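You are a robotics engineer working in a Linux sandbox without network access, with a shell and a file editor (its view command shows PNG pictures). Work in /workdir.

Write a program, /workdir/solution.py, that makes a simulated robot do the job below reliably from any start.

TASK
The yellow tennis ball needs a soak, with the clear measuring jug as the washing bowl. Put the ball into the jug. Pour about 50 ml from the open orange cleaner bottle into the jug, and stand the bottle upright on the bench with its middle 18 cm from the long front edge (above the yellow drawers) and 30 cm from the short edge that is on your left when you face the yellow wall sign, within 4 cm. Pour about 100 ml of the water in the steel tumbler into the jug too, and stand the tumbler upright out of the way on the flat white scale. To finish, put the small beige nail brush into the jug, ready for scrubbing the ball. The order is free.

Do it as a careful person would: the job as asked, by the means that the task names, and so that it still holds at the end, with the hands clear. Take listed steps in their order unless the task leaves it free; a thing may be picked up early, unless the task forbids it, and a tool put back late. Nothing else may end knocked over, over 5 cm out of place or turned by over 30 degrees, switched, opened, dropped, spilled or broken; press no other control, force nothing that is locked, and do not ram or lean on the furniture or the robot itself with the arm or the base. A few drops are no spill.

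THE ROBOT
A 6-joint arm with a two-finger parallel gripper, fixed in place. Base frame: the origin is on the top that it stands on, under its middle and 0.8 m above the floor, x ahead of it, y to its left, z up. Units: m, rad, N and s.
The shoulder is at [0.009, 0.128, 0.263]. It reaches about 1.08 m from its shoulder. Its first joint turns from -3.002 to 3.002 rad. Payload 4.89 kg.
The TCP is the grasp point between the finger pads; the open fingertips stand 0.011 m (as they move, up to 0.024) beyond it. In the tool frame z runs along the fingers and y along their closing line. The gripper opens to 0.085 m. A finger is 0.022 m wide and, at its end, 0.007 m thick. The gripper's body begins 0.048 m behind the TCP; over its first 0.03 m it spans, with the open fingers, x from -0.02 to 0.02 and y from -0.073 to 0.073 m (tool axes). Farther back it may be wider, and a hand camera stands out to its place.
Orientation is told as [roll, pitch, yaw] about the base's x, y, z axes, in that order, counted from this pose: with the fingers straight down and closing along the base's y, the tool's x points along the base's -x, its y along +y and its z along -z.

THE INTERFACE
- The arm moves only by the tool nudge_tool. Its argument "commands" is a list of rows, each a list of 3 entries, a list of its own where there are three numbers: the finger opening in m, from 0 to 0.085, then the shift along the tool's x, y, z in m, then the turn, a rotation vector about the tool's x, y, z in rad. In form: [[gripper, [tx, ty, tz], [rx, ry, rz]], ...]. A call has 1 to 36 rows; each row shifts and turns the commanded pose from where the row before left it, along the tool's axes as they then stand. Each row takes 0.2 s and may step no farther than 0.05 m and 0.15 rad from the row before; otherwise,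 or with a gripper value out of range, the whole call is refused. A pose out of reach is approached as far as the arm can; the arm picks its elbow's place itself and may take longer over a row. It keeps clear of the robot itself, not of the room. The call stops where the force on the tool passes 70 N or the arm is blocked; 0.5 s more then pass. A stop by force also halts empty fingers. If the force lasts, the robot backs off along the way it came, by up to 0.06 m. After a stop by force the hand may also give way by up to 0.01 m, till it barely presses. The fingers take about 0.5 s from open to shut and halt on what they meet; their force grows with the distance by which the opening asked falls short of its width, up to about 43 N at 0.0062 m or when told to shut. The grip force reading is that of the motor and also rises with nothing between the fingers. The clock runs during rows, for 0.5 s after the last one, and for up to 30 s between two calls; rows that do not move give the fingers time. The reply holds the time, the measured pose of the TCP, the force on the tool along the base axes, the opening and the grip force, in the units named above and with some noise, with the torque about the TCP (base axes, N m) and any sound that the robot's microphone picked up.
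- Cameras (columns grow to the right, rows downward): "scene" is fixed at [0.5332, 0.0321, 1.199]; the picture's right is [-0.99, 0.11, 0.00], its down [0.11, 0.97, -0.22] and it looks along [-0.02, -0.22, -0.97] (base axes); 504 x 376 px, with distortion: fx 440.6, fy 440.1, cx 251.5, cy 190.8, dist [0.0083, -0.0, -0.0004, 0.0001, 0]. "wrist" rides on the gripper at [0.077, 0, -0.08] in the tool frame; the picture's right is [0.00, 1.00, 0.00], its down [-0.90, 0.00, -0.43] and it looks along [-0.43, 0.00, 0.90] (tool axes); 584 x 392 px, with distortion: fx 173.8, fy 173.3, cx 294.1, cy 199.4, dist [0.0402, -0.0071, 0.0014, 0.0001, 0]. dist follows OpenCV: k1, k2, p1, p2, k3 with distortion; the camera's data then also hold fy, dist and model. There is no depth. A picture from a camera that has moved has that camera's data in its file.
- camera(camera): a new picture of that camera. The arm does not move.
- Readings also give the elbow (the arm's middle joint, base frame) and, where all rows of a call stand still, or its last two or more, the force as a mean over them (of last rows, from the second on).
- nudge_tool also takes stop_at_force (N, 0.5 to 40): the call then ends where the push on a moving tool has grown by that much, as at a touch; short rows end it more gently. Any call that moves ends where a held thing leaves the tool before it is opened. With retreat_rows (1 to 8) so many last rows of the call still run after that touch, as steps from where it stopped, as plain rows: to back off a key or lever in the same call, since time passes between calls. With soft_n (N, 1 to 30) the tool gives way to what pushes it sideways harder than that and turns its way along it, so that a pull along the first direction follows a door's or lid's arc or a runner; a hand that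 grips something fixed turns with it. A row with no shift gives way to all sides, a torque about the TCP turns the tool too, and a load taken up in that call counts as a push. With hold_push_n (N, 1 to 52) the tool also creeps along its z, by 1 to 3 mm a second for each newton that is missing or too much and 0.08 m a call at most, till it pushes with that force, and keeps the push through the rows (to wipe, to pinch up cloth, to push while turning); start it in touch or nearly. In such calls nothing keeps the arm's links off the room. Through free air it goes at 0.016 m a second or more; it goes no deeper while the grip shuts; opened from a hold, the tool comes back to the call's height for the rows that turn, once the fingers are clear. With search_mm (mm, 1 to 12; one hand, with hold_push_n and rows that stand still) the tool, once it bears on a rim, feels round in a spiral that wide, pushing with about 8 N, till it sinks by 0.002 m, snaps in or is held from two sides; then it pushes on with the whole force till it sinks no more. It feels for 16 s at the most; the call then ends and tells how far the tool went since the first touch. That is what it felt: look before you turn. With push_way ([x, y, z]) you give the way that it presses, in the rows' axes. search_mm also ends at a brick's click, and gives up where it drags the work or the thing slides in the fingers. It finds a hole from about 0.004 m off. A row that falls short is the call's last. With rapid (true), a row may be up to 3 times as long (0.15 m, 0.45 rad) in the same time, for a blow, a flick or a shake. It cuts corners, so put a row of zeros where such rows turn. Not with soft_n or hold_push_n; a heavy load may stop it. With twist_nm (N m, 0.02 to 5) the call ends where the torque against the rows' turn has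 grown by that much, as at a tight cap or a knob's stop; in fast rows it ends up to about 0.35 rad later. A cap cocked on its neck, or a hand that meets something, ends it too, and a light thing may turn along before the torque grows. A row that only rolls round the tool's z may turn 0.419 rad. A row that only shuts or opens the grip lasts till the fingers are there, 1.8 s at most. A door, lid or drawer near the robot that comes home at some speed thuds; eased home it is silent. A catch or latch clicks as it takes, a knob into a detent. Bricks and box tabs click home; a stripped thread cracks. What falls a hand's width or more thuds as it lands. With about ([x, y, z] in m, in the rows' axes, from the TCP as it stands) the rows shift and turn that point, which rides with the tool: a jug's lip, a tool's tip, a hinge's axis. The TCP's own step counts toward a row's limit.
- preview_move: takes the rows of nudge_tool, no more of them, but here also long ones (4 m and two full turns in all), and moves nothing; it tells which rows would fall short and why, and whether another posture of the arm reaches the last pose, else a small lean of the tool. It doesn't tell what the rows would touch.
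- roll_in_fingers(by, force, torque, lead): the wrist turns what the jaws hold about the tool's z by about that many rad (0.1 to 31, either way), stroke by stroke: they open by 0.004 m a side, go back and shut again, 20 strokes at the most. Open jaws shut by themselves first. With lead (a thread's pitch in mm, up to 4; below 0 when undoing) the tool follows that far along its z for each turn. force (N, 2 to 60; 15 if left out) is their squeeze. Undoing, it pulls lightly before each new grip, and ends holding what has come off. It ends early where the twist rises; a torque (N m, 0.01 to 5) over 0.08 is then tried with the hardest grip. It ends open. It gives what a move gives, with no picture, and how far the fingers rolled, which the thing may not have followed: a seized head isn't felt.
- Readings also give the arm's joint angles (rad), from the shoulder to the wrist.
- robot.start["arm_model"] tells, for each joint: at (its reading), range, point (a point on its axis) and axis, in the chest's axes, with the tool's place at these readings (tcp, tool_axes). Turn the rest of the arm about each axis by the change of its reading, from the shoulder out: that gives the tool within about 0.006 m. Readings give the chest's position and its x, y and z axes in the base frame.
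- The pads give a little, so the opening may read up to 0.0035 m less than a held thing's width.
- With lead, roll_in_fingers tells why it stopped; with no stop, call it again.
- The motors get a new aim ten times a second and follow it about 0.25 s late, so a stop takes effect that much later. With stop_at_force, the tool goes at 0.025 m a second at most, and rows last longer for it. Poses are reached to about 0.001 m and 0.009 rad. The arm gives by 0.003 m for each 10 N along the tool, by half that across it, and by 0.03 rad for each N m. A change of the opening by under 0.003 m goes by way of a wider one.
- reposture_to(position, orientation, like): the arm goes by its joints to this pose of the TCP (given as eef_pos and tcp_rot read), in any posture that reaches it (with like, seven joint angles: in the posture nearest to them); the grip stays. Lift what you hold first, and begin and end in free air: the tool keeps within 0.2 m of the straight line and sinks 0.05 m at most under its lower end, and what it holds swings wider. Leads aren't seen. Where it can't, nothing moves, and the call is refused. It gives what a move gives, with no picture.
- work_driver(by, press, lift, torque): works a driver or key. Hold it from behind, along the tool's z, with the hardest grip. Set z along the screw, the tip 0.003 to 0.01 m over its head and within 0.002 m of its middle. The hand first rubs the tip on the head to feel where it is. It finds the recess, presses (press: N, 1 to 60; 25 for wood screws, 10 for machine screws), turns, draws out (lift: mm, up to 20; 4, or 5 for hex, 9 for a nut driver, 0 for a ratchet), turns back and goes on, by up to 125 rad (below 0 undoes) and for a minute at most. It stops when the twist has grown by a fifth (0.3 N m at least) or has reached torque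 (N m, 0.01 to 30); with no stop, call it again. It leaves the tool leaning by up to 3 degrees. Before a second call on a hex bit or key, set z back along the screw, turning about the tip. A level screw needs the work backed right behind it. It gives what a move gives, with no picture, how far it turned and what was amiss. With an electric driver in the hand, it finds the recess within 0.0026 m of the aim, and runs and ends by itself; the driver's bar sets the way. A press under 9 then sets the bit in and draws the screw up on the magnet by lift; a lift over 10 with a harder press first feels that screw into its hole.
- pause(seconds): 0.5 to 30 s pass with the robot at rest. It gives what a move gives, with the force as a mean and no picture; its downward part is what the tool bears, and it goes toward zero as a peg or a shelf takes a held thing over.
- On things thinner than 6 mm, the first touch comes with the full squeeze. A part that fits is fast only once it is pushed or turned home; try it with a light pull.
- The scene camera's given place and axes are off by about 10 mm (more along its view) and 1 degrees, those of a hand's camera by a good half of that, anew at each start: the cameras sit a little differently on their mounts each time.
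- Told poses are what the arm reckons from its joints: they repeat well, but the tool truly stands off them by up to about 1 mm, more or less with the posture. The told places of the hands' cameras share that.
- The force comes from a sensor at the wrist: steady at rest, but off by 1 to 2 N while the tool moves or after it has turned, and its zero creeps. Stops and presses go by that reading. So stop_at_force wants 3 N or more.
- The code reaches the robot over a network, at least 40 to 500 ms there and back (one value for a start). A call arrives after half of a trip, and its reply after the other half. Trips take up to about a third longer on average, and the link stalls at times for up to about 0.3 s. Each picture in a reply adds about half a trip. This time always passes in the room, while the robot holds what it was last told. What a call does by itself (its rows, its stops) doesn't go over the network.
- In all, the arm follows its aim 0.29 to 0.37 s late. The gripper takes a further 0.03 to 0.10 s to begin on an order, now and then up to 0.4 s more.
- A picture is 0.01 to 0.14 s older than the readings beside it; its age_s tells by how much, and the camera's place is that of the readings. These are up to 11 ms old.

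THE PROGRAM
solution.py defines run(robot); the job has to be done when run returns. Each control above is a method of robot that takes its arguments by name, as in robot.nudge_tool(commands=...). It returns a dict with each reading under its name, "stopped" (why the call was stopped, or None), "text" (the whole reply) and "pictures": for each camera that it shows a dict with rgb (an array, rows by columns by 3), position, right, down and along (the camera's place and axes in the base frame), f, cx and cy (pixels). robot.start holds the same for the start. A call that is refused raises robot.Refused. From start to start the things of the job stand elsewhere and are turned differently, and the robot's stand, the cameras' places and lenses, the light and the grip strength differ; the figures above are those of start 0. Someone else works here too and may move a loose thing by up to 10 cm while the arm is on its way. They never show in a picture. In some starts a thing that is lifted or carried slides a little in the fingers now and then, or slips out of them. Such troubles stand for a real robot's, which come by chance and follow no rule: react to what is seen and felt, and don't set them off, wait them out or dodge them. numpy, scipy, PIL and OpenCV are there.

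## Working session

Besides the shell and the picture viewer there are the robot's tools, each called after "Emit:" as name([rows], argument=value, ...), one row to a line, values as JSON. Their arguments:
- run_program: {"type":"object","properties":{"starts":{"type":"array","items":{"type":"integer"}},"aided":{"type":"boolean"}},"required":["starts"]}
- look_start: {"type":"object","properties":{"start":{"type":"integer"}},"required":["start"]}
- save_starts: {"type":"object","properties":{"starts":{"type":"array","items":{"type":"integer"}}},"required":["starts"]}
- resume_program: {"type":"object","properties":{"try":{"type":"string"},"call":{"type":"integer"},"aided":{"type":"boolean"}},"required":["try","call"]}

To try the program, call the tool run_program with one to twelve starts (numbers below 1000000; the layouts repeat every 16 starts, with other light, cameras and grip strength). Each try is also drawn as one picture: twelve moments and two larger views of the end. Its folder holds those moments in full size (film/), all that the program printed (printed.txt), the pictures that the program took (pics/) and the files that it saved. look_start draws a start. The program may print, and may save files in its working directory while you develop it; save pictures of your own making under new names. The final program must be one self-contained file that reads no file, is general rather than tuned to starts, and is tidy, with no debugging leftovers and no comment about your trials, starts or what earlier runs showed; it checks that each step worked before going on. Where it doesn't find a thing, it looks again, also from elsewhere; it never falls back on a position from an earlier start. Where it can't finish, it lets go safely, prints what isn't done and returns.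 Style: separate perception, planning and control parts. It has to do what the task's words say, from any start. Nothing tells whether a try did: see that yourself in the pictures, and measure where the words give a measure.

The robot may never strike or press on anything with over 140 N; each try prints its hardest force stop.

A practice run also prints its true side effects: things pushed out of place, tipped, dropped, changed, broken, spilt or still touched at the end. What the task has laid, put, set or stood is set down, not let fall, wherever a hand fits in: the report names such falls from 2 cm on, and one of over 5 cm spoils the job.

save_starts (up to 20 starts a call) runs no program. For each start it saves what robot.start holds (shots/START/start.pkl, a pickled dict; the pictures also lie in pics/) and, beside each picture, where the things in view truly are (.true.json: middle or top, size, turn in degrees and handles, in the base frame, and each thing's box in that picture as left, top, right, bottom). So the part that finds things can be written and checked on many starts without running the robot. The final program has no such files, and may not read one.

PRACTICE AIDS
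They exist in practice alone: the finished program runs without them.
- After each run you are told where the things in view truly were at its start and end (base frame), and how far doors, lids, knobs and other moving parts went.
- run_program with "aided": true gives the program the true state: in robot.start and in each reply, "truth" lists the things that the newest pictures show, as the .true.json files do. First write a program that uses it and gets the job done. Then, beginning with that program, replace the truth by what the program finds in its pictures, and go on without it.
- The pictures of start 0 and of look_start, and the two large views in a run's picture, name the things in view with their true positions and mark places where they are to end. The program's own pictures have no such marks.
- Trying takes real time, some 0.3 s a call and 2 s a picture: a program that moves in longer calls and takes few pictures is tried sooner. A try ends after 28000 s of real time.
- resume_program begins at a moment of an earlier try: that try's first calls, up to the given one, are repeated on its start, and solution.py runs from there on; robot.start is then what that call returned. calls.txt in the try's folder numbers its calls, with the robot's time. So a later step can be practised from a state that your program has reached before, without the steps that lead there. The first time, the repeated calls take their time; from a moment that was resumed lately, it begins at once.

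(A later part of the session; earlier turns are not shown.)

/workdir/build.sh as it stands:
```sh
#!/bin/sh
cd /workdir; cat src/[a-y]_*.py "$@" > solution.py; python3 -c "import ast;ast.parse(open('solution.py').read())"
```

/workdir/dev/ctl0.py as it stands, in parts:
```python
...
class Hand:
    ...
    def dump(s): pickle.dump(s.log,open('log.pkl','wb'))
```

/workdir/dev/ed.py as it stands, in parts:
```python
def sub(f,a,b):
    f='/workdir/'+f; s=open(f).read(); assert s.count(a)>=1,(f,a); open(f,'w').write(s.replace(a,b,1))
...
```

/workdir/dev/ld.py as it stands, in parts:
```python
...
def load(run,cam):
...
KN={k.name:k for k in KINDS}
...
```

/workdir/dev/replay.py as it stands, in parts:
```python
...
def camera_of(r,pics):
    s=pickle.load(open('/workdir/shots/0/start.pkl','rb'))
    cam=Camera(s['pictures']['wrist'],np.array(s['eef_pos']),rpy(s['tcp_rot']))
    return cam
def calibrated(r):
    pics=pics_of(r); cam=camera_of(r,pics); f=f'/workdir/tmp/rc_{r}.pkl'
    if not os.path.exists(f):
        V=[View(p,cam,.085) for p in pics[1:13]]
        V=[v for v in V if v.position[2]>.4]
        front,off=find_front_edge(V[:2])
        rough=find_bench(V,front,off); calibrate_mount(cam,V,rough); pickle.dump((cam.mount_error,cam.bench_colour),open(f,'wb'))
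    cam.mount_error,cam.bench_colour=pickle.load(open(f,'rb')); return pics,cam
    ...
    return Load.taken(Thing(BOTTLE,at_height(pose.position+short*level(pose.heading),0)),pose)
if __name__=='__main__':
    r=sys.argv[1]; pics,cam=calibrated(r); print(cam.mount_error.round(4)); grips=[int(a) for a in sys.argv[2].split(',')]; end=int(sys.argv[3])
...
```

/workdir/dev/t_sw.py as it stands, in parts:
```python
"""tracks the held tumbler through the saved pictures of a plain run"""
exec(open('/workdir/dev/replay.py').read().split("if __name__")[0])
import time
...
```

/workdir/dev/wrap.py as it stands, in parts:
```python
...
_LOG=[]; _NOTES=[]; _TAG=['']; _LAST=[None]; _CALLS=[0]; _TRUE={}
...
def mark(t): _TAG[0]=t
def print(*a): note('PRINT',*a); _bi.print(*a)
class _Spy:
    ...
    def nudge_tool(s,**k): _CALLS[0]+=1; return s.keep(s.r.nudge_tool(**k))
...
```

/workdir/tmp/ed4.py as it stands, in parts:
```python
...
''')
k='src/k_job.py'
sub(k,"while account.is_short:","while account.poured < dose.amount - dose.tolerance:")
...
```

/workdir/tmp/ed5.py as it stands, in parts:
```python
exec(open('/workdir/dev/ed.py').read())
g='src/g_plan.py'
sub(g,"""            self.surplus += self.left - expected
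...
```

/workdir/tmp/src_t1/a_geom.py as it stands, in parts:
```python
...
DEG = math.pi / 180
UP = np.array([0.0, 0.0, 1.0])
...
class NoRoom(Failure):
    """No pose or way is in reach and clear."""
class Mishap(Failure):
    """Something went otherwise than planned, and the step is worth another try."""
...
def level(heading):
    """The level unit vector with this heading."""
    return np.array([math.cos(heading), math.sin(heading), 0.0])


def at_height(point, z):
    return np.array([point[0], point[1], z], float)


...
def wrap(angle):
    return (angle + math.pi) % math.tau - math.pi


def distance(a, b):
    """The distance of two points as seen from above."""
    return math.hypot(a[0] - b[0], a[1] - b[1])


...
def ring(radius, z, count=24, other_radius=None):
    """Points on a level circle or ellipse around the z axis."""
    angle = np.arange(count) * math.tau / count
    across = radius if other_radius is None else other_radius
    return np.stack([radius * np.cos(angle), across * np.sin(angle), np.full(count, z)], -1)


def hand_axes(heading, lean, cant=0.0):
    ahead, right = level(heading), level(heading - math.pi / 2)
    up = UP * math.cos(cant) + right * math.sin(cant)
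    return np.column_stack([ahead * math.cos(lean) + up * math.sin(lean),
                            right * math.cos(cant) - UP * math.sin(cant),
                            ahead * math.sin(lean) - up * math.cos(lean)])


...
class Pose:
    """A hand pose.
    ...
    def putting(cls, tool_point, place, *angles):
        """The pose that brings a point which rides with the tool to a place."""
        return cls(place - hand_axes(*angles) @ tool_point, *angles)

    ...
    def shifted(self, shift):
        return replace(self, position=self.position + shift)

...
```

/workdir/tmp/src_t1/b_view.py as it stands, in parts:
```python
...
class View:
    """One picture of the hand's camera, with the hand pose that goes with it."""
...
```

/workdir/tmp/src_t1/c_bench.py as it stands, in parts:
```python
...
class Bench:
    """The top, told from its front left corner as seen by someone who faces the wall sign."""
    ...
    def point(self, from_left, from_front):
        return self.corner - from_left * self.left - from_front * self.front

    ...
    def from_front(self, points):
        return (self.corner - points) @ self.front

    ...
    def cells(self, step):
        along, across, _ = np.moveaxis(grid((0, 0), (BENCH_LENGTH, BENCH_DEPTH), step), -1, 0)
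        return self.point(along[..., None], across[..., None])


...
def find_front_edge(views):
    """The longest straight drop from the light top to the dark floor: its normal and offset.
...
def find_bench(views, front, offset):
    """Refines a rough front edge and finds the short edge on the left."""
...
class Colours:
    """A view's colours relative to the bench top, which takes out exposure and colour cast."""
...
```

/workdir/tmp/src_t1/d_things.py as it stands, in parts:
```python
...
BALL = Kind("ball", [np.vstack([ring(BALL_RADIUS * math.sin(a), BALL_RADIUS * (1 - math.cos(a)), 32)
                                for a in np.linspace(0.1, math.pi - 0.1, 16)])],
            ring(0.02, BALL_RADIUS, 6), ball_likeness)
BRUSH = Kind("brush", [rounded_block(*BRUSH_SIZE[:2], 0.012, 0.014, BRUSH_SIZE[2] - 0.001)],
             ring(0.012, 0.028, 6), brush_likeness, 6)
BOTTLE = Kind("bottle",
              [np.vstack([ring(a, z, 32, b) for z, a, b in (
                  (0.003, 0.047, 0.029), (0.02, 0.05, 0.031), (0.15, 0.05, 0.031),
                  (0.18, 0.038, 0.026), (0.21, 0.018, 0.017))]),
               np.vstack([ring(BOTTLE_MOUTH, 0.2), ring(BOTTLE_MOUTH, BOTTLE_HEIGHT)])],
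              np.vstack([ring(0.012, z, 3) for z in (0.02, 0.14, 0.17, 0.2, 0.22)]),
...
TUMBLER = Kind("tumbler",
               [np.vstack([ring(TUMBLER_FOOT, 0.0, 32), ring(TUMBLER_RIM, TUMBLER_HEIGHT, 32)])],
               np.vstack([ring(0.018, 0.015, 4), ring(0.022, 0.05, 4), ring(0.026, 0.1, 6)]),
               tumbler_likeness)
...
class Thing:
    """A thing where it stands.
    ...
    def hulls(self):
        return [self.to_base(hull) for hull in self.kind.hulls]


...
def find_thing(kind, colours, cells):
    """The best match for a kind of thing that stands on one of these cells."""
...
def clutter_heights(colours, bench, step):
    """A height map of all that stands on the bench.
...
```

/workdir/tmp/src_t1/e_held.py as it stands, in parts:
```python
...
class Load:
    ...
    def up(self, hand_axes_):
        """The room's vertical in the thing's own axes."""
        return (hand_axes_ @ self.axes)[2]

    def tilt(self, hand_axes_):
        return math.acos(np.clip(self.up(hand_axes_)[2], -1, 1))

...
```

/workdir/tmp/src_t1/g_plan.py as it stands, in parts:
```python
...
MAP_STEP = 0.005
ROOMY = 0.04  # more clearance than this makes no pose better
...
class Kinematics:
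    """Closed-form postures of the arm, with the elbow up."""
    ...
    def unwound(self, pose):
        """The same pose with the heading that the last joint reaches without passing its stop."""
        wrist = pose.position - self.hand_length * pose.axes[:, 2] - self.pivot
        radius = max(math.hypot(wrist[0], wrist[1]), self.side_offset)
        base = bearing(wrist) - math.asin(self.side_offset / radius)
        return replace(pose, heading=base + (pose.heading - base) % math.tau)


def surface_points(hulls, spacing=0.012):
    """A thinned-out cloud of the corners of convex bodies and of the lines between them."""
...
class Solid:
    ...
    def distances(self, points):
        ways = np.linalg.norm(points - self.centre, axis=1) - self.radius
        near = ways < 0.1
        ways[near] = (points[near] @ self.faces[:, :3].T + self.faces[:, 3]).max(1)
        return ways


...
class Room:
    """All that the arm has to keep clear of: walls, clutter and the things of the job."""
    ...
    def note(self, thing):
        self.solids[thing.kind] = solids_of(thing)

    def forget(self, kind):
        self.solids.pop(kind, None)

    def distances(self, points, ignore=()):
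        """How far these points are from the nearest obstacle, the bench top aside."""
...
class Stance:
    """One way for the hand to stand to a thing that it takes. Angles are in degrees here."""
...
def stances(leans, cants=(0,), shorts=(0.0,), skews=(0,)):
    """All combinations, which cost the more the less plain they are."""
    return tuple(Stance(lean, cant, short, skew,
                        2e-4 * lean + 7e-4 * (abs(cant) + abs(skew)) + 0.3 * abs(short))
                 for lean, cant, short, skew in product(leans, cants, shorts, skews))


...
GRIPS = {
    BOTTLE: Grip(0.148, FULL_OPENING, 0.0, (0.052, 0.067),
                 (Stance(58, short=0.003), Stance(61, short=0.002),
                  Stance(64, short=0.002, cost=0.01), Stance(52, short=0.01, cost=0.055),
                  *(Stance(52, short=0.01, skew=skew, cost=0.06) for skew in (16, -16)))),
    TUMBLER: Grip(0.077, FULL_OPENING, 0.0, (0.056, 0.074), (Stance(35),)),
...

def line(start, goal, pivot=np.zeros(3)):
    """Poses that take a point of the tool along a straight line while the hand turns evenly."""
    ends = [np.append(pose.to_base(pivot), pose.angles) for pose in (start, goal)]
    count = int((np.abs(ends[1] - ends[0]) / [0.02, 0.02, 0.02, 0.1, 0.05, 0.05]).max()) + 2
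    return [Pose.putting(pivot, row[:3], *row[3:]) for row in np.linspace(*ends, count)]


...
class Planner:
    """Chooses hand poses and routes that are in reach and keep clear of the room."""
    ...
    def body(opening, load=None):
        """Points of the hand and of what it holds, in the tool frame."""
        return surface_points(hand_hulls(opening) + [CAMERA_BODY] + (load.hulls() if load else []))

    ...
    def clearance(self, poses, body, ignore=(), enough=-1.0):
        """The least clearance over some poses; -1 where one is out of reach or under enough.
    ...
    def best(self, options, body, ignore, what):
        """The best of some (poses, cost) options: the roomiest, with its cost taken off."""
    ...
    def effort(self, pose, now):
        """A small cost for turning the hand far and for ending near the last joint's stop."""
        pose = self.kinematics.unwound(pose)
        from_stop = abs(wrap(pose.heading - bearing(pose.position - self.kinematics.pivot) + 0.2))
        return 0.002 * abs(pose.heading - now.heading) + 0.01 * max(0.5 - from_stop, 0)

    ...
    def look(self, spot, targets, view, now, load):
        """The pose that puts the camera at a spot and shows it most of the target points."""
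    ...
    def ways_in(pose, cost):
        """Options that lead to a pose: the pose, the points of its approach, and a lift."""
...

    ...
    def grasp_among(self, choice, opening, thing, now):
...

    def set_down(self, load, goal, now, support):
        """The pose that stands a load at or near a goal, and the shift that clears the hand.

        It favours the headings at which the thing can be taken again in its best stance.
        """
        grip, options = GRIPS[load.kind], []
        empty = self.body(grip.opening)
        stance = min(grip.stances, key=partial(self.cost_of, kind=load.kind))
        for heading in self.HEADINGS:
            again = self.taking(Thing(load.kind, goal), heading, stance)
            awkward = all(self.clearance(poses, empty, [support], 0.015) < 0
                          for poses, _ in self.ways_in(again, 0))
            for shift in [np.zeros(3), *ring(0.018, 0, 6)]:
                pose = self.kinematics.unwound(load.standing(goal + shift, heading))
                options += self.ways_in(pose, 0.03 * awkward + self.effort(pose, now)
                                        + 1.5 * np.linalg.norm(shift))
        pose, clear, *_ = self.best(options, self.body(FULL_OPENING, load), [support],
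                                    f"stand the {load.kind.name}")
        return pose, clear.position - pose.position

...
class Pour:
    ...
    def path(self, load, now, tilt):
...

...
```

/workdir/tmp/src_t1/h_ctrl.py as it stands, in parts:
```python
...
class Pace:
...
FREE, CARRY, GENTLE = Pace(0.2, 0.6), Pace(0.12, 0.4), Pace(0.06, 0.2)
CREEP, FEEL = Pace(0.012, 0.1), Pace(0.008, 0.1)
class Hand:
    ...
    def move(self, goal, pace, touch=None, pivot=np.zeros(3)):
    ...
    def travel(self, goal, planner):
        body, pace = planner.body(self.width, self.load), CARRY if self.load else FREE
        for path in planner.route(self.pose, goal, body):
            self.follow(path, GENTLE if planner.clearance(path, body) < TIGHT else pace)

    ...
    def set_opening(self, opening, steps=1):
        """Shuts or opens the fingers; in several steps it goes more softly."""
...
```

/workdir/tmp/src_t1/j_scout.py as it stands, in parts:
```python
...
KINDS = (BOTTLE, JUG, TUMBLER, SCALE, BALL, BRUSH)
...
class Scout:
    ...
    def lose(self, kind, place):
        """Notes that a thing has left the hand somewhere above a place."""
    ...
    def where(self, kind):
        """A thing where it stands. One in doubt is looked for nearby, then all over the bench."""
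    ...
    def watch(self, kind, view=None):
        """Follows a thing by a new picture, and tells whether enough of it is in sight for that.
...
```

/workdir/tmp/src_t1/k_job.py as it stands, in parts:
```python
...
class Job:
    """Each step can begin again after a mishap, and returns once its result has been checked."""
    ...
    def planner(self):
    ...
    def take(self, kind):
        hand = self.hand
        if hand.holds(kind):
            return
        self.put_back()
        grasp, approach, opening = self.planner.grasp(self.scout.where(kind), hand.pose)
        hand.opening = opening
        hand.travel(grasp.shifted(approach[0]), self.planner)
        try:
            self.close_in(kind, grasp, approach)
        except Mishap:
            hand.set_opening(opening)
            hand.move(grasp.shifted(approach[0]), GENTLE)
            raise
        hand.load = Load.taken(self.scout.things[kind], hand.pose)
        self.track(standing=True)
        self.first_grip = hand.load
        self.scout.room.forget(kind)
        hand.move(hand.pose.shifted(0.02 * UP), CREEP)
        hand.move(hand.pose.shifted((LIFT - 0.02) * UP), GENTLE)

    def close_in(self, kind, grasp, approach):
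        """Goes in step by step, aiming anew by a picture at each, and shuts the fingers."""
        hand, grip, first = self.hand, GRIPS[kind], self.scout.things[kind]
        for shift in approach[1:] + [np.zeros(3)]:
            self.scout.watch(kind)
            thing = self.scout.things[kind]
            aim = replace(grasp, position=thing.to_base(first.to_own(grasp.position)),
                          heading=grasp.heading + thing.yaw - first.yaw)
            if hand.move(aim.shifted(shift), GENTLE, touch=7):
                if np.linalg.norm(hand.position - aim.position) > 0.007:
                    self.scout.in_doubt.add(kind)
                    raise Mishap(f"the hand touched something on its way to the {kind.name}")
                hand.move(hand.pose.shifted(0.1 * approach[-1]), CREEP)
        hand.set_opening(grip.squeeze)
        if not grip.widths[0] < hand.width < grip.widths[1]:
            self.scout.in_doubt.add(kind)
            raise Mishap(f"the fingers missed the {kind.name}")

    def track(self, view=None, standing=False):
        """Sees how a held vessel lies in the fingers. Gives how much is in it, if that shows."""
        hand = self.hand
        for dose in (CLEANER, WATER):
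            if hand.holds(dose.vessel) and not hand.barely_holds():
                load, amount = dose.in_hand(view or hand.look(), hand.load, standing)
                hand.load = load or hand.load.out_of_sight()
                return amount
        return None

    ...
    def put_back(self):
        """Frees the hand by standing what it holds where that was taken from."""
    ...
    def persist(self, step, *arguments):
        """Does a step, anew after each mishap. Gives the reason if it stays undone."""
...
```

```bash
cd /workdir && cat > dev/x14.py <<'E'


def run(robot):
    job = Job(robot); hand = job.hand; scout = job.scout
    job.persist(scout.survey)
    def truth():
        hand.look()
        for t in _LOG[-1][2].get('truth') or []:
            if t['name'] == 'steel tumbler': return t
    for lean, short, h in ((35, 0, .077), (45, .003, .074), (55, .003, .072), (45, 0, .080), (35, .005, .074), (35, 0, .086), (65, .003, .068), (35, -.004, .081)):
        GRIPS[TUMBLER] = replace(GRIPS[TUMBLER], height=h, stances=(Stance(lean, short=short),))
        why = job.persist(job.take, TUMBLER)
        if why: print(lean, short, h, why); continue
        mark('up%d' % lean); job.track(); w = hand.width; up = hand.pose; f0 = hand.reading['grip_force']
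        hand.move(replace(up, lean=up.lean - 30 * DEG), GENTLE); mark('t30_%d' % lean); job.track()
        hand.move(replace(up, lean=up.lean - 44 * DEG), GENTLE)
        t0 = truth()['tilt']; out = []
        for d in (.004, .003, .0024, .0019, .0015, .0011, .0008, .0005, .0002):
            rows = [[0.0, [0, 0, 0], [0, 0, 0]]] * 2 + [[w - d, [0, 0, 0], [0, 0, 0]]] * 10
            r = robot.nudge_tool(commands=rows); t = truth()['tilt']
            out.append('%.1f:%.0fN %.0f' % (d * 1e3, r['grip_force'], t))
            if t < t0 - 4: break
        hand.set_opening(0.0)
        print(lean, short, h, 'w %.1f F %.0f tilt %.1f |' % (w * 1e3, f0, t0), ' | '.join(out))
        hand.move(replace(up, lean=up.lean - 30 * DEG), GENTLE); job.track()
        print('   seen tilt %.1f true %.1f' % (hand.load.tilt(hand.axes) / DEG, truth()['tilt']))
        hand.move(replace(up, lean=hand.load.upright_lean), GENTLE); job.track()
        job.persist(job.put_back)
E
./build.sh dev/x14.py dev/wrap.py; cat tmp/o3
```

```text
049_start134 25 u0 34.8 end 299 t2 u31.6 x-3 z79 [64] ODD: []
049_start135 25 u0 35.2 end 505 t1 u27.5 x-12 z78 [60] ODD: ['499 t6 u31.1 x-8 z78 - 2s', '501 t4 u26.9 x-12 z78 [61]', '503 t1 u27.4 x-12 z78 [61]', '505 t1 u27.5 x-12 z78 [60]']
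049_start138 18 u0 35.2 end 322 t1 u42.7 x-1 z80 [63] ODD: ['281 t0 u35.2 x-2 z77 -', '306 t36 u43.8 x0 z78 -']
049_start139 19 u0 35.1 end 491 t27 u11.9 x-17 z79 [147] ODD: ['470 t10 u12.4 x-17 z78 [153] 4s', '472 t4 u13.1 x-16 z78 [151]', '474 t2 u13.0 x-16 z78 [151]', '477 t10 u13.5 x-16 z78 [150]', '479 t5 u13.4 x-16 z78 [149]', '481 t2 u13.4 x-16 z78 [150]', '486 t27 u11.8 x-17 z78 [146]', '488 t27 u11.8 x-17 z79 [147]', '491 t27 u11.9 x-17 z79 [147]']
049_start140 25 u0 35.1 end 315 t0 u33.7 x-2 z79 [63] ODD: ['306 t0 u34.7 x-2 z78 - 2s']
049_start141 25 u0 34.9 end 267 t0 u34.6 x-2 z78 [59] ODD: []
```

Emit:
run_program(starts=[144], aided=true)

```text
start 144: the program ran to its end; ended at 119 s after 59 calls; force stops 0; side effects: steel tumbler tipped; spilled 143 ml or g; spilled 15 ml, which were soaked up; steel tumbler was dropped, not set down; something was spilt; picture: runs/050_start144/film.png
truly, at the start (base frame, m): tennis ball middle [0.648, 0.029, 0.033], turned 97.0 degrees; measuring jug middle [0.77, -0.035, 0.073], turned 90.0 degrees; cleaner bottle middle [0.6, -0.08, 0.124], turned 90.0 degrees; cleaning bench top top [0.58, -0.24, 0.0], turned 90.0 degrees; steel tumbler middle [0.375, 0.022, 0.053], turned -170.0 degrees; kitchen scale pan top [0.4, -0.518, 0.018], turned -180.0 degrees; nail brush middle [0.505, -0.083, 0.017], turned 105.0 degrees
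truly, at the end (base frame, m): tennis ball middle [0.648, 0.029, 0.033], turned 97.0 degrees; measuring jug middle [0.77, -0.035, 0.073], turned 90.0 degrees; cleaner bottle middle [0.6, -0.08, 0.124], turned 90.0 degrees; cleaning bench top top [0.58, -0.24, 0.0], turned 90.0 degrees; steel tumbler middle [0.46, -0.028, 0.031], turned -120.0 degrees; kitchen scale pan top [0.4, -0.518, 0.018], turned -180.0 degrees; nail brush middle [0.536, -0.11, 0.017], turned 80.0 degrees; short two and a half kilo dumbbell middle [0.28, -0.26, 0.059], turned -180.0 degrees; short five kilo dumbbell middle [0.52, -0.26, 0.073], turned -180.0 degrees
truly, parts that move: kitchen scale tare button slides from 0 (shut) to 2 (open) mm: -0 at the start, -0 to -0 on the way, -0 at the end; bench wipes pack lid turns from 0 (shut) to 150 (open) degrees: -0 at the start, -0 to -0 on the way, -0 at the end; spray bottle trigger turns from 0 (shut) to 20 (open) degrees: -0 at the start, -0 to -0 on the way, -0 at the end; right bench drawer slides from 0 (shut) to 360 (open) mm: 0 at the start, 0 to 0 on the way, 0 at the end; middle bench drawer slides from 0 (shut) to 360 (open) mm: 0 at the start, 0 to 0 on the way, 0 at the end
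~~~^^^^^
  File "solution.py", line 1753, in set_opening
    self._send([self.pose] * (4 if steps == 1 else 1))
    ~~~~~~~~~~^^^^^^^^^^^^^^^^^^^^^^^^^^^^^^^^^^^^^^^^
  File "solution.py", line 1676, in _send
    self._check_load(stopped)
    ~~~~~~~~~~~~~~~~^^^^^^^^^
  File "solution.py", line 1688, in _check_load
    raise Slipped(kind)
<run_path>.Slipped: the tumbler slipped out of the fingers
```

```bash
cd /workdir && ./build.sh; cat tmp/o3 | cut -c1-260
```

```text
049_start134 25 u0 34.8 end 299 t2 u31.6 x-3 z79 [64] ODD: []
049_start135 25 u0 35.2 end 505 t1 u27.5 x-12 z78 [60] ODD: ['499 t6 u31.1 x-8 z78 - 2s', '501 t4 u26.9 x-12 z78 [61]', '503 t1 u27.4 x-12 z78 [61]', '505 t1 u27.5 x-12 z78 [60]']
049_start138 18 u0 35.2 end 322 t1 u42.7 x-1 z80 [63] ODD: ['281 t0 u35.2 x-2 z77 -', '306 t36 u43.8 x0 z78 -']
049_start139 19 u0 35.1 end 491 t27 u11.9 x-17 z79 [147] ODD: ['470 t10 u12.4 x-17 z78 [153] 4s', '472 t4 u13.1 x-16 z78 [151]', '474 t2 u13.0 x-16 z78 [151]', '477 t10 u13.5 x-16 z78 [150]', '479 t5 u13.4 x-16 z78 [149]', '481 t2 u13.4 x-16 z78 [150]', '486 t
049_start140 25 u0 35.1 end 315 t0 u33.7 x-2 z79 [63] ODD: ['306 t0 u34.7 x-2 z78 - 2s']
049_start141 25 u0 34.9 end 267 t0 u34.6 x-2 z78 [59] ODD: []
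049_start142 25 u0 35.1 end 301 t1 u35.0 x-3 z79 [57] ODD: []
049_start143 25 u0 34.7 end 268 t0 u34.9 x-3 z78 [56] ODD: []
049_start144 25 u0 34.9 end 268 t1 u34.8 x-1 z78 [59] ODD: []
049_start145 17 u0 35.2 end 281 t1 u19.8 x-11 z78 [124] ODD: ['265 t18 u20.6 x-10 z78 [143]', '267 t28 u20.9 x-10 z78 [135]', '269 t24 u20.7 x-10 z78 [136]', '271 t59 u20.7 x-10 z79 -', '277 t1 u20.0 x-10 z78 [124]', '279 t0 u19.7 x-11 z78 [123]', '281 t1 u19.
049_start145 25 u0 35.2 end 358 t1 u38.1 x-10 z81 [59] ODD: ['342 t46 u47.3 x-6 z77 [73]']
049_start146 25 u0 35.2 end 297 t1 u33.5 x-3 z78 [63] ODD: []
049_start147 25 u0 35.0 end 473 t0 u31.3 x-4 z78 [66] ODD: ['464 t1 u33.0 x-3 z77 - 3s']
048_start124 18 u0 35.0 end 285 t1 u35.0 x-1 z78 [61] ODD: ['269 t38 u38.7 x-0 z79 -']
048_start127 25 u0 35.1 end 301 t0 u34.8 x-3 z78 [62] ODD: []
048_start128 46 u0 35.2 end 354 t0 u26.2 x-7 z80 [62] ODD: ['247 t1 u35.9 x-2 z78 [156]', '249 t2 u37.3 x-1 z78 [153]', '253 t9 u36.5 x-2 z78 [156]', '255 t25 u36.9 x-2 z79 [157]', '257 t36 u38.8 x-1 z79 [154]', '259 t63 u38.8 x-3 z82 -', '262 t71 u38.8 x-2 z8
048_start129 25 u0 35.1 end 330 t1 u35.2 x-2 z78 [61] ODD: []
048_start130 25 u0 34.8 end 324 t1 u34.5 x-3 z78 [63] ODD: []
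048_start131 25 u0 35.1 end 336 t1 u35.1 x-2 z79 [61] ODD: []
048_start132 19 u0 35.1 end 322 t1 u34.8 x-2 z78 [49] ODD: []
048_start132 11 u0 34.9 end 364 t0 u35.3 x-2 z79 [52] ODD: []
048_start133 25 u0 35.2 end 303 t0 u31.3 x-5 z78 [59] ODD: ['257 t34 u36.6 x-2 z78 - 2s']
048_start136 25 u0 35.2 end 303 t1 u33.0 x-4 z78 [62] ODD: []
048_start137 25 u0 35.3 end 304 t1 u26.8 x-6 z77 [63] ODD: ['248 t1 u36.1 x-1 z77 [156]', '251 t1 u36.8 x-1 z76 [155]', '254 t11 u37.0 x-1 z77 [156]', '256 t24 u37.0 x-1 z77 [155]', '258 t35 u37.7 x-0 z77 [149]', '260 t63 u37.7 x-1 z76 -', '263 t71 u37.7 x-1 z
```

```bash
cd /workdir && tail -32 runs/050_start144/notes.txt | cut -c1-160 | grep -v "File\|~~\|self\." ; python3 - <<'E'
import pickle
L=pickle.load(open('/workdir/runs/050_start144/log.pkl','rb'))
for tag,c,x in L[-11:]:
    t=[t for t in x.get('truth') or [] if t['name']=='steel tumbler']; rd=x['reading']
    print(tag,rd['gripper_width'],rd['grip_force'],rd['wrist_force'],t and (t[0]['centre'],t[0]['tilt']))
E
python3 dev/t_sw.py 048_start137; python3 dev/t_sw.py 049_start138
```

```text
 49.2 c24 #12 watch tumbler [-1.1  1. ] 0 0.375
 49.2 c24 #12 watch tumbler [-0.  -0.2] 0 0.187
 52.9 c26 #13 watch tumbler [-0.1  0.1] 0 0.499
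 52.9 c26 #13 watch tumbler [1.  2.3] 0 0.0663
 56.3 c28 #14 watch tumbler [0.4 0.5] 0 0.653
 56.3 c28 #14 watch tumbler [ 6.3 14.2] 0 0.127
 59.4 c30 #15 watch tumbler [ 0. -0.] 0 0.58
 59.4 c30 #15 watch tumbler [-0.  0.] 0 0.578
 64.0 c32 #15 width 0.0659 31.9
 64.0 c33 #16 track lean 35.0 tilt 0.1 [-2.   1.7 76. ] None 
 71.4 c36 #17 track lean 34.7 tilt 0.0 [-2.   1.7 76. ] 155 
 76.0 c38 #18 track lean 32.3 tilt 26.8 [-0.3  1.6 73.4] 153 
 87.4 c43 #20 STOPPED stopped in row 5: the held thing left the tool; the commanded pose is  [373.   24.5 247.4] [ 1.7  0.8 -0.6]
 87.4 c43 #20 heard: thud
118.7 c59 #28 Traceback (most recent call last):
    try: _run(_Spy(robot))
    hand.set_opening(0.0)
    raise Slipped(kind)
<run_path>.Slipped: the tumbler slipped out of the fingers

118.7 c59 #28 cpu 14.5
t30_35 0.0659 31.4 [1.7, 0.0, -3.1] ([0.372, 0.034, 0.225], 30)
n19 0.0659 30.9 [2.1, 0.8, -3.5] ([0.37, 0.04, 0.229], 44)
n20 0.0656 15.1 [1.9, 0.6, -3.8] ([0.37, 0.04, 0.229], 44)
n21 0.0755 3.6 [1.7, 0.8, -0.6] ([0.39, -0.002, 0.06], 54)
n22 0.064 0.1 [2.2, 0.6, -1.0] ([0.46, -0.028, 0.031], 85)
n23 0.064 0.0 [2.0, 0.9, -1.1] ([0.46, -0.028, 0.031], 85)
n24 0.0643 0.1 [2.2, 0.5, -1.3] ([0.46, -0.028, 0.031], 85)
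n25 0.0653 0.0 [2.5, 0.6, -1.4] ([0.46, -0.028, 0.031], 85)
n26 0.0653 0.0 [2.6, 0.3, -1.4] ([0.46, -0.028, 0.031], 85)
n27 0.0656 0.1 [2.5, 0.5, -1.2] ([0.46, -0.028, 0.031], 85)
n28 0.0656 0.0 [2.3, 0.7, -1.3] ([0.46, -0.028, 0.031], 85)
245 t1 u35.3 x-1 z77 - | 248 t1 u36.1 x-1 z77 [156] | 251 t1 u36.8 x-1 z76 [155] | 254 t11 u37.0 x-1 z77 [156] | 256 t24 u37.0 x-1 z77 [155] | 258 t35 u37.7 x-0 z77 [149] | 260 t63 u37.7 x-1 z76 - | 263 t71 u37.7 x-1 z76 - | 266 t71 u37.7 x-1 z76 - | 268 t71 u37.7 x-1 z76 - | 271 t30 u31.3 x-3 z76 [90] | 273 t29 u31.2 x-3 z77 [91] | 275 t24 u31.0 x-3 z77 [91] | 277 t62 u31.0 x-3 z77 - | 281 t70 u31.0 x-3 z77 - | 283 t70 u31.0 x-3 z77 - | 285 t70 u31.0 x-3 z77 - | 288 t35 u30.1 x-4 z77 [62] | 290 t30 u30.2 x-4 z77 [60] | 292 t24 u30.2 x-4 z77 [61] | 294 t1 u30.9 x-3 z76 [54] | 298 t15 u27.3 x-5 z77 [62] | 300 t3 u26.8 x-5 z77 [62] | 302 t1 u26.8 x-6 z77 [63] | 304 t1 u26.8 x-6 z77 [63] | 
281 t0 u35.2 x-2 z77 - | 284 t6 u41.1 x-0 z78 [155] | 286 t3 u43.0 x0 z78 [150] | 289 t10 u43.0 x-0 z78 [155] | 291 t24 u42.6 x-0 z78 [156] | 294 t35 u43.8 x1 z78 [151] | 296 t63 u43.8 x-0 z78 - | 299 t71 u43.8 x-0 z78 - | 301 t71 u43.8 x-0 z78 - | 303 t71 u43.8 x-0 z78 - | 306 t36 u43.8 x0 z78 - | 309 t21 u42.5 x-1 z78 [60] | 311 t22 u42.2 x-0 z78 [60] | 313 t1 u42.3 x-1 z78 [45] | 316 t31 u42.5 x-0 z79 [61] | 318 t1 u42.5 x-1 z79 [62] | 320 t1 u42.6 x-1 z80 [62] | 322 t1 u42.7 x-1 z80 [63] | 
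```

```bash
cd /workdir && sed -n '/^class Pose/,$p' src/a_geom.py; cat > dev/x15.py <<'E'


def run(robot):
    job = Job(robot); hand = job.hand; scout = job.scout
    job.persist(scout.survey)
    def truth():
        hand.look()
        for t in _LOG[-1][2].get('truth') or []:
            if t['name'] == 'nail brush': return np.array(t['centre']), t['yaw'], t['tilt']
    tip = np.array([0, 0, 0.025])
    b = scout.where(BRUSH); first = True
    for cant, lean, way, back in ((0, 0, 0, 0), (0, 0, 90, 0), (0, 0, -90, .008), (24, 0, 90, 0), (24, 0, -90, 0), (24, 30, 135, 0), (0, 45, 0, 0)):
        d = level(b.yaw + way * DEG)
        pose = hand.kinematics.unwound(Pose.putting(tip, b.foot + 0.034 * UP - back * d, b.yaw, lean * DEG, cant * DEG))
        if first: hand.opening = 0.0; hand.travel(pose.shifted(0.1 * UP), job.planner); first = False
        else: hand.move(pose.shifted(0.06 * UP), GENTLE)
        c0, y0, _ = truth()
        hand.move(pose.shifted(0.02 * UP), GENTLE)
        ok = hand.move(pose.shifted(-0.012 * UP), FEEL, touch=4); z = hand.position[2] - pose.position[2]; f0 = hand.reading['wrist_force']
        hand.move(hand.pose.shifted(0.04 * d), Pace(0.02, 0.1)); f1 = hand.reading['wrist_force']
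        hand.move(hand.pose.shifted(0.06 * UP), GENTLE)
        c1, y1, t1 = truth()
        print(cant, lean, way, back, ok, 'z %.1f' % (z * 1e3), f0, f1, 'moved %.0f aside %.0f turned %.0f tilt %s' % (1e3 * (c1 - c0) @ d, 1e3 * np.cross(d, c1 - c0)[2], y1 - y0, t1))
        b = Thing(BRUSH, at_height(c1, 0), b.yaw + wrap(2 * (y1 - y0) * DEG) / 2)
E
./build.sh dev/x15.py dev/wrap.py
```

```text
class Pose:
    """A hand pose.

    The fingers lean from straight down toward the heading, and the camera rides on that side.
    The cant tips the closing line out of the level.
    """
    position: np.ndarray
    heading: float
    lean: float
    cant: float = 0.0

    @classmethod
    def putting(cls, tool_point, place, *angles):
        """The pose that brings a point which rides with the tool to a place."""
        return cls(place - hand_axes(*angles) @ tool_point, *angles)

    @classmethod
    def from_axes(cls, position, axes):
        heading = bearing(axes[:, 1]) + math.pi / 2
        x, _, z = level(heading) @ axes
        return cls(position, heading, math.atan2(z, x), -math.asin(axes[2, 1]))

    @property
    def angles(self):
        return np.array([self.heading, self.lean, self.cant])

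    @property
    def axes(self):
        return hand_axes(self.heading, self.lean, self.cant)

    def to_base(self, tool_points):
        return self.position + tool_points @ self.axes.T

    def to_tool(self, points):
        return (points - self.position) @ self.axes

    def shifted(self, shift):
        return replace(self, position=self.position + shift)

    def backed_off(self, way, slope):
        """Moved up and back along a line that leans by the slope from the vertical."""
        return self.shifted(-way * hand_axes(self.heading, slope, self.cant)[:, 2])

    def raised_to(self, z):
        return replace(self, position=at_height(self.position, max(z, self.position[2])))
```

Emit:
run_program(starts=[134], aided=true)

```text
start 134: the program ran to its end; ended at 164 s after 65 calls; force stops 0; side effects: knurl brush is still touched; picture: runs/051_start134/film.png
truly, at the start (base frame, m): tennis ball middle [0.599, 0.073, 0.033], turned -124.0 degrees; measuring jug middle [0.77, -0.035, 0.073], turned 90.0 degrees; cleaner bottle middle [0.588, -0.053, 0.124], turned -149.0 degrees; cleaning bench top top [0.58, -0.24, 0.0], turned 90.0 degrees; steel tumbler middle [0.458, -0.071, 0.053], turned 80.0 degrees; kitchen scale pan top [0.4, -0.518, 0.018], turned -180.0 degrees; nail brush middle [0.433, 0.113, 0.017], turned -153.0 degrees; short two and a half kilo dumbbell middle [0.28, -0.26, 0.059], turned -180.0 degrees; short five kilo dumbbell middle [0.52, -0.26, 0.073], turned -180.0 degrees; kitchen scale tare button middle [0.345, -0.414, 0.019], slid to -0.0 (shut 0.0, open 0.002)
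truly, at the end (base frame, m): tennis ball middle [0.599, 0.073, 0.033], turned -124.0 degrees; measuring jug middle [0.77, -0.035, 0.073], turned 90.0 degrees; cleaner bottle middle [0.588, -0.053, 0.124], turned -149.0 degrees; cleaning bench top top [0.58, -0.24, 0.0], turned 90.0 degrees; steel tumbler middle [0.458, -0.071, 0.053], turned 80.0 degrees; kitchen scale pan top [0.4, -0.518, 0.018], turned -180.0 degrees; nail brush middle [0.436, 0.114, 0.017], turned -153.0 degrees; short five kilo dumbbell middle [0.52, -0.26, 0.073], turned -180.0 degrees; short two and a half kilo dumbbell middle [0.28, -0.26, 0.059], turned -180.0 degrees
truly, parts that move: kitchen scale tare button slides from 0 (shut) to 2 (open) mm: -0 at the start, -0 to -0 on the way, -0 at the end; dial turns from 0 (shut) to 355 (open) degrees: 0 at the start, 0 to 0 on the way, 0 at the end; bench wipes pack lid turns from 0 (shut) to 150 (open) degrees: -0 at the start, -0 to -0 on the way, -0 at the end; spray bottle trigger turns from 0 (shut) to 20 (open) degrees: -0 at the start, -0 to -0 on the way, -0 at the end; middle bench drawer slides from 0 (shut) to 360 (open) mm: 0 at the start, 0 to 0 on the way, 0 at the end; right bench drawer slides from 0 (shut) to 360 (open) mm: 0 at the start, 0 to 0 on the way, 0 at the end
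0 0 0 0 True z -0.7 [0.6, 0.0, 0.6] [0.1, -0.4, -0.3] moved 1 aside 0 turned 0 tilt 0
0 0 90 0 True z -0.7 [0.3, 0.5, 1.1] [0.1, 0.3, -0.9] moved 1 aside 0 turned -1 tilt 0
0 0 -90 0.008 True z -0.7 [-0.1, 0.5, 0.4] [-0.2, 1.3, -0.1] moved 1 aside 0 turned 0 tilt 0
24 0 90 0 True z 1.0 [1.3, 0.3, 0.4] [1.0, 0.5, 0.3] moved 1 aside -0 turned 1 tilt 0
24 0 -90 0 True z 1.2 [-0.1, -0.8, 0.9] [-0.3, -0.3, -0.2] moved 1 aside -0 turned 0 tilt 0
e(0.02, 0.1)); f1 = hand.reading['wrist_force']
    ~~~~~~~~~^^^^^^^^^^^^^^^^^^^^^^^^^^^^^^^^^^^^^^^^^^^^^^
  File "solution.py", line 1740, in move
    return self.follow(line(self.pose, goal, pivot), pace, touch)
           ~~~~~~~~~~~^^^^^^^^^^^^^^^^^^^^^^^^^^^^^^^^^^^^^^^^^^^
  File "solution.py", line 1725, in follow
    raise Blocked(stopped, path[-1])
<run_path>.Blocked: the arm fell short
```

```bash
cd /workdir && ./build.sh
```

```text
(no output)
```

```bash
cd /workdir && python3 - <<'E'
s=open('dev/x15.py').read()
s=s.replace("z = hand.position[2] - pose.position[2]; f0","z = hand.position[2] - pose.position[2]; hand.move(hand.pose.shifted(-0.002 * UP), FEEL); f0")
s=s.replace("((0, 0, 0, 0), (0, 0, 90, 0), (0, 0, -90, .008), (24, 0, 90, 0), (24, 0, -90, 0), (24, 30, 135, 0), (0, 45, 0, 0))","((0, 0, 180, 0), (0, 0, 90, 0), (0, 0, -90, .008), (24, 0, 90, 0), (24, 0, -90, 0), (24, 15, 135, 0), (12, 15, -135, 0.005))")
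open('dev/x15.py','w').write(s)
E
./build.sh dev/x15.py dev/wrap.py
```

```text
(no output)
```

Emit:
run_program(starts=[134], aided=true)

```text
start 134: the program ran to its end; ended at 172 s after 71 calls; force stops 0; side effects: knurl brush is still touched; picture: runs/052_start134/film.png
truly, at the start (base frame, m): tennis ball middle [0.599, 0.073, 0.033], turned -124.0 degrees; measuring jug middle [0.77, -0.035, 0.073], turned 90.0 degrees; cleaner bottle middle [0.588, -0.053, 0.124], turned -149.0 degrees; cleaning bench top top [0.58, -0.24, 0.0], turned 90.0 degrees; steel tumbler middle [0.458, -0.071, 0.053], turned 80.0 degrees; kitchen scale pan top [0.4, -0.518, 0.018], turned -180.0 degrees; nail brush middle [0.433, 0.113, 0.017], turned -153.0 degrees; short two and a half kilo dumbbell middle [0.28, -0.26, 0.059], turned -180.0 degrees; short five kilo dumbbell middle [0.52, -0.26, 0.073], turned -180.0 degrees; kitchen scale tare button middle [0.345, -0.414, 0.019], slid to -0.0 (shut 0.0, open 0.002)
truly, at the end (base frame, m): tennis ball middle [0.599, 0.073, 0.033], turned -124.0 degrees; measuring jug middle [0.77, -0.035, 0.073], turned 90.0 degrees; cleaner bottle middle [0.588, -0.053, 0.124], turned -149.0 degrees; cleaning bench top top [0.58, -0.24, 0.0], turned 90.0 degrees; steel tumbler middle [0.458, -0.071, 0.053], turned 80.0 degrees; kitchen scale pan top [0.4, -0.518, 0.018], turned -180.0 degrees; nail brush middle [0.376, 0.128, 0.019], turned -153.0 degrees; short two and a half kilo dumbbell middle [0.28, -0.26, 0.059], turned -180.0 degrees; short five kilo dumbbell middle [0.52, -0.26, 0.073], turned -180.0 degrees
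truly, parts that move: kitchen scale tare button slides from 0 (shut) to 2 (open) mm: -0 at the start, -0 to -0 on the way, -0 at the end; dial turns from 0 (shut) to 355 (open) degrees: 0 at the start, 0 to 0 on the way, 0 at the end; bench wipes pack lid turns from 0 (shut) to 150 (open) degrees: -0 at the start, -0 to -0 on the way, -0 at the end; spray bottle trigger turns from 0 (shut) to 20 (open) degrees: -0 at the start, -0 to -0 on the way, -0 at the end; middle bench drawer slides from 0 (shut) to 360 (open) mm: 0 at the start, 0 to 0 on the way, 0 at the end; right bench drawer slides from 0 (shut) to 360 (open) mm: 0 at the start, 0 to 0 on the way, 0 at the end
0 0 180 0 True z -0.6 [-0.4, -0.8, 6.0] [2.9, 1.6, 10.3] moved 40 aside -1 turned 0 tilt 0
0 0 90 0 True z -0.7 [-2.4, 0.7, 6.9] [1.0, -3.2, 10.6] moved 41 aside 2 turned 0 tilt 0
0 0 -90 0.008 True z -0.9 [-1.5, 1.0, 6.3] [-3.0, 4.8, 12.0] moved 40 aside -0 turned 0 tilt 0
24 0 90 0 True z 1.1 [-3.0, 0.2, 7.5] [1.7, -3.8, 12.3] moved 41 aside -0 turned 0 tilt 0
24 0 -90 0 True z 0.8 [-1.6, 0.1, 6.8] [-0.6, 0.2, 0.1] moved 10 aside -0 turned -1 tilt 77
e(0.02, 0.1)); f1 = hand.reading['wrist_force']
    ~~~~~~~~~^^^^^^^^^^^^^^^^^^^^^^^^^^^^^^^^^^^^^^^^^^^^^^
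  File "solution.py", line 1740, in move
    return self.follow(line(self.pose, goal, pivot), pace, touch)
           ~~~~~~~~~~~^^^^^^^^^^^^^^^^^^^^^^^^^^^^^^^^^^^^^^^^^^^
  File "solution.py", line 1725, in follow
    raise Blocked(stopped, path[-1])
<run_path>.Blocked: the arm fell short
```

```bash
cd /workdir && ./build.sh
```

```text
(no output)
```

```bash
cd /workdir && grep -n -A3 "^class \(Failure\|Mishap\|NoRoom\|NoWay\)" src/*.py && python3 - <<'E'
exec(open('dev/ed.py').read())
sub('src/g_plan.py','''    def set_down(self, load, goal, now, support):''','''    def is_cramped(self, thing, now):
        """Whether a thing offers no plain grasp, or the hand has been held up on its way to it."""
        grip = GRIPS[thing.kind]
        with suppress(NoRoom):
            grasp = self.grasp_among(grip.stances, grip.opening, thing, now)[0]
            return any(distance(pose.position, grasp.position) < 0.03 for pose in self.shunned)
        return True

    def drag(self, thing, now):
        """A pose that sets the shut fingertips on a low thing, and the shift that slides it clear.

        They bear a little behind its middle, so that it does not roll over. Gives the shift that
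        clears the hand too.
        """
        points = surface_points(thing.hulls())

        def room_after(shift):
            return min(self.room.distances(points + shift, [thing.kind]).min(),
                       self.room.bench.from_front(points + shift).min())

        shift = max(ring(DRAG, 0, 24), key=lambda way: room_after(way) + room_after(way / 2))
        if min(room_after(shift), ROOMY) < room_after(0) + 0.01:
            raise NoRoom(f"there is no better place for the {thing.kind.name}")
        place = at_height(thing.foot - 0.007 * shift / DRAG, points[:, 2].max())
        options = []
        for heading, stance in product((thing.yaw, thing.yaw + math.pi), DRAG_STANCES):
            angles = heading, stance.lean * DEG, stance.cant * DEG
            heights = SHUT_TIPS @ hand_axes(*angles)[2]
            tip = SHUT_TIPS[heights < heights.min() + 0.001].mean(0)
            pose = self.kinematics.unwound(Pose.putting(tip, place, *angles))
            options += [(poses + [poses[0].shifted(shift), poses[1].shifted(shift)], cost) for
                        poses, cost in self.ways_in(pose, stance.cost + self.effort(pose, now))]
        pose, clear, *_ = self.best(options, self.body(0.0), [thing.kind],
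                                    f"slide the {thing.kind.name}")
        return pose, shift, clear.position - pose.position

    def set_down(self, load, goal, now, support):''')
sub('src/g_plan.py','''

def line(start, goal''','''DRAG = 0.05  # how far a cramped thing is slid
DRAG_STANCES = stances((0, 15, 30, 45), (0, 12, -12, 24, -24, 36, -36))
SHUT_TIPS = np.array([[x, y, 0.025] for x in (-0.011, 0.011) for y in (-0.007, 0.007)])


def line(start, goal''')
sub('src/h_ctrl.py','''        body, pace = planner.body(self.width, self.load), CARRY if self.load else FREE
''','''        body = planner.body(max(self.width, self.opening), self.load)
        pace = CARRY if self.load else FREE
''')
sub('src/k_job.py','''        self.put_back()
        grasp, approach''','''        self.put_back()
        if kind is BRUSH and self.planner.is_cramped(self.scout.where(kind), hand.pose):
            with suppress(NoRoom):
                self.slide_clear(kind)
        grasp, approach''')
sub('src/k_job.py','''                    self.scout.in_doubt.add(kind)
                    raise Mishap(f"the hand touched''','''                    self.scout.in_doubt.add(kind)
                    self.planner.shunned.append(aim)
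                    raise Mishap(f"the hand touched''')
sub('src/k_job.py','''    def track(self, view''','''    def slide_clear(self, kind):
        """Presses the shut fingertips on a low thing, and slides it to where there is room."""
        hand, first = self.hand, self.scout.where(kind)
        pose, shift, clear = self.planner.drag(first, hand.pose)
        hand.opening = 0.0
        hand.travel(pose.shifted(clear), self.planner)
        for share in (0.5, 0.25, 0.08):
            self.scout.watch(kind)
            aim = pose.shifted(self.scout.things[kind].foot - first.foot)
            if hand.move(aim.shifted(share * clear), GENTLE, touch=7):
                break
        else:
            hand.move(aim.shifted(-0.005 * UP), FEEL, touch=4)
        if hand.position[2] < aim.position[2] + 0.005:
            hand.move(hand.pose.shifted(-0.002 * UP), FEEL)
            hand.move(hand.pose.shifted(shift), CREEP, touch=15)
        else:
            self.planner.shunned.append(aim)
        self.scout.lose(kind, hand.position)
        hand.move(hand.pose.shifted(0.01 * UP), CREEP)
        hand.move(hand.pose.shifted(clear), GENTLE)

    def track(self, view''')
E
awk 'length>100' src/*.py; sed -n '/^DRAG = /,+3p' src/g_plan.py; sed -n '/^GRIPS/,/^def line/p' src/g_plan.py | tail -12
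cat > dev/t_drag.py <<'E'
exec(open('/workdir/dev/replay.py').read().split("if __name__")[0])
r=sys.argv[1]; f=f'/workdir/tmp/room_{r}.pkl'
pics,cam=calibrated(r); V=[View(p,cam,.085) for p in pics[1:13]]; V=[v for v in V if v.position[2]>.4]
if not os.path.exists(f):
    front,off=find_front_edge(V[:2]); b=find_bench(V,front,off); C=[Colours(v,b) for v in V]
    T=[find_thing(k,C,b.cells(.01)) for k in KINDS]; pickle.dump((b.corner,b.front,clutter_heights(C,b,MAP_STEP),[(t.kind.name,t.foot,t.yaw) for t in T]),open(f,'wb'))
c,fr,H,T=pickle.load(open(f,'rb')); b=Bench(c,fr); T={n:Thing(KN[n],p,y) for n,p,y in T}
room=Room(b,H,T.values()); kin=Kinematics(pickle.load(open('/workdir/shots/0/start.pkl','rb'))); P=Planner(kin,room,V[0].in_tool)
for k in (BALL,TUMBLER): room.forget(k)
room.note(Thing(BOTTLE,b.point(.3,.18),1.))
now=kin.unwound(Pose(np.array([.7,0,.35]),math.pi,0.))
for x,y,yaw in eval(sys.argv[2]):
    t=Thing(BRUSH,np.array([x,y,0]),yaw*DEG); room.note(t); s='%.3f %.3f %d:'%(x,y,yaw); t0=time.time()
    for _ in range(3):
        if not P.is_cramped(t,now): break
        try: pose,shift,clear=P.drag(t,now)
        except NoRoom as e: s+=' [%s]'%e; break
        s+=' drag %s by %s room %.0f;'%((pose.angles/DEG).round(),(shift[:2]*1e3).round(),1e3*P.clearance([pose],P.body(0.),[BRUSH])); t=replace(t,foot=t.foot+shift); room.note(t)
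    try: g,_,o=P.grasp(t,now); s+=' grasp %s o%.0f room %.0f'%((g.angles/DEG).round(),o*1e3,1e3*P.clearance([g],P.body(o),[BRUSH]))
    except NoRoom as e: s+=' FAIL'
    print(s,'%.0fs'%(time.time()-t0),flush=True)
E
python3 dev/t_drag.py 049_start147 "[(.477,-.103,6),(.485,-.125,10),(.52,-.125,0),(.52,-.13,0),(.4,-.2,90),(.4,-.3,60),(.17,0,90),(.2,0,90),(.17,0.06,70),(.69,-.035,90),(.77,-.16,0),(.62,-.26,90),(.3,-.14,0)]"
```

```text
src/a_geom.py:29:class Failure(Exception):
src/a_geom.py-30-    """A step cannot be done, or its check shows that it did not work."""
src/a_geom.py-31-
src/a_geom.py-32-
src/a_geom.py:33:class NoRoom(Failure):
src/a_geom.py-34-    """No pose or way is in reach and clear."""
src/a_geom.py-35-
src/a_geom.py-36-
src/a_geom.py:37:class Mishap(Failure):
src/a_geom.py-38-    """Something went otherwise than planned, and the step is worth another try."""
src/a_geom.py-39-
src/a_geom.py-40-
src/a_geom.py:41:class NoWay(NoRoom, Mishap):
src/a_geom.py-42-    """No way leads to a chosen pose, but another pose may do."""
src/a_geom.py-43-
src/a_geom.py-44-
DRAG = 0.05  # how far a cramped thing is slid
DRAG_STANCES = stances((0, 15, 30, 45), (0, 12, -12, 24, -24, 36, -36))
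SHUT_TIPS = np.array([[x, y, 0.025] for x in (-0.011, 0.011) for y in (-0.007, 0.007)])

    TUMBLER: Grip(0.077, FULL_OPENING, 0.0, (0.056, 0.074), (Stance(35),)),
    BALL: Grip(0.035, FULL_OPENING, 0.042, (0.044, 0.067), stances((0, 15, 30, 45))),
    BRUSH: Grip(0.032, 0.056, 0.0, (0.028, 0.046),
                stances((0, 15, 30, 45, 58), (0, 12, -12, 24, -24), (0.0, 0.02, -0.02)),
                stances((0, 30, 45, 58), (0, 12, -12), (0.0, 0.02), (16, -16, 32, -32))),
}
DRAG = 0.05  # how far a cramped thing is slid
DRAG_STANCES = stances((0, 15, 30, 45), (0, 12, -12, 24, -24, 36, -36))
SHUT_TIPS = np.array([[x, y, 0.025] for x in (-0.011, 0.011) for y in (-0.007, 0.007)])


def line(start, goal, pivot=np.zeros(3)):
0.477 -0.103 6: grasp [186.   0.  24.] o56 room 3 1s
0.485 -0.125 10: drag [190.  15.  36.] by [ 0. 50.] room 4; grasp [190.   0.  24.] o56 room 28 1s
0.520 -0.125 0: drag [180.   0.  36.] by [ 0. 50.] room 5; grasp [180.   0.  24.] o56 room 29 1s
0.520 -0.130 0: drag [180.  45.   0.] by [ 0. 50.] room -5; grasp [180.   0.  24.] o56 room 24 1s
0.400 -0.200 90: grasp [90. 30.  0.] o56 room 19 1s
0.400 -0.300 60: grasp [ 60.   0. -24.] o56 room 16 1s
0.170 0.000 90: [there is no room to slide the brush] FAIL 0s
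0.200 0.000 90: [there is no better place for the brush] FAIL 0s
0.170 0.060 70: [there is no room to slide the brush] grasp [218.  45.   0.] o85 room 8 0s
0.690 -0.035 90: drag [ 90.  30. -24.] by [-50.   0.] room 3; grasp [ 90.   0. -24.] o56 room 30 2s
0.770 -0.160 0: grasp [180.  15.   0.] o56 room 3 1s
0.620 -0.260 90: grasp [270.  15. -12.] o56 room 43 0s
0.300 -0.140 0: drag [180.  30.  24.] by [ 0. 50.] room -8; grasp [180.  15.  12.] o56 room 15 1s
```

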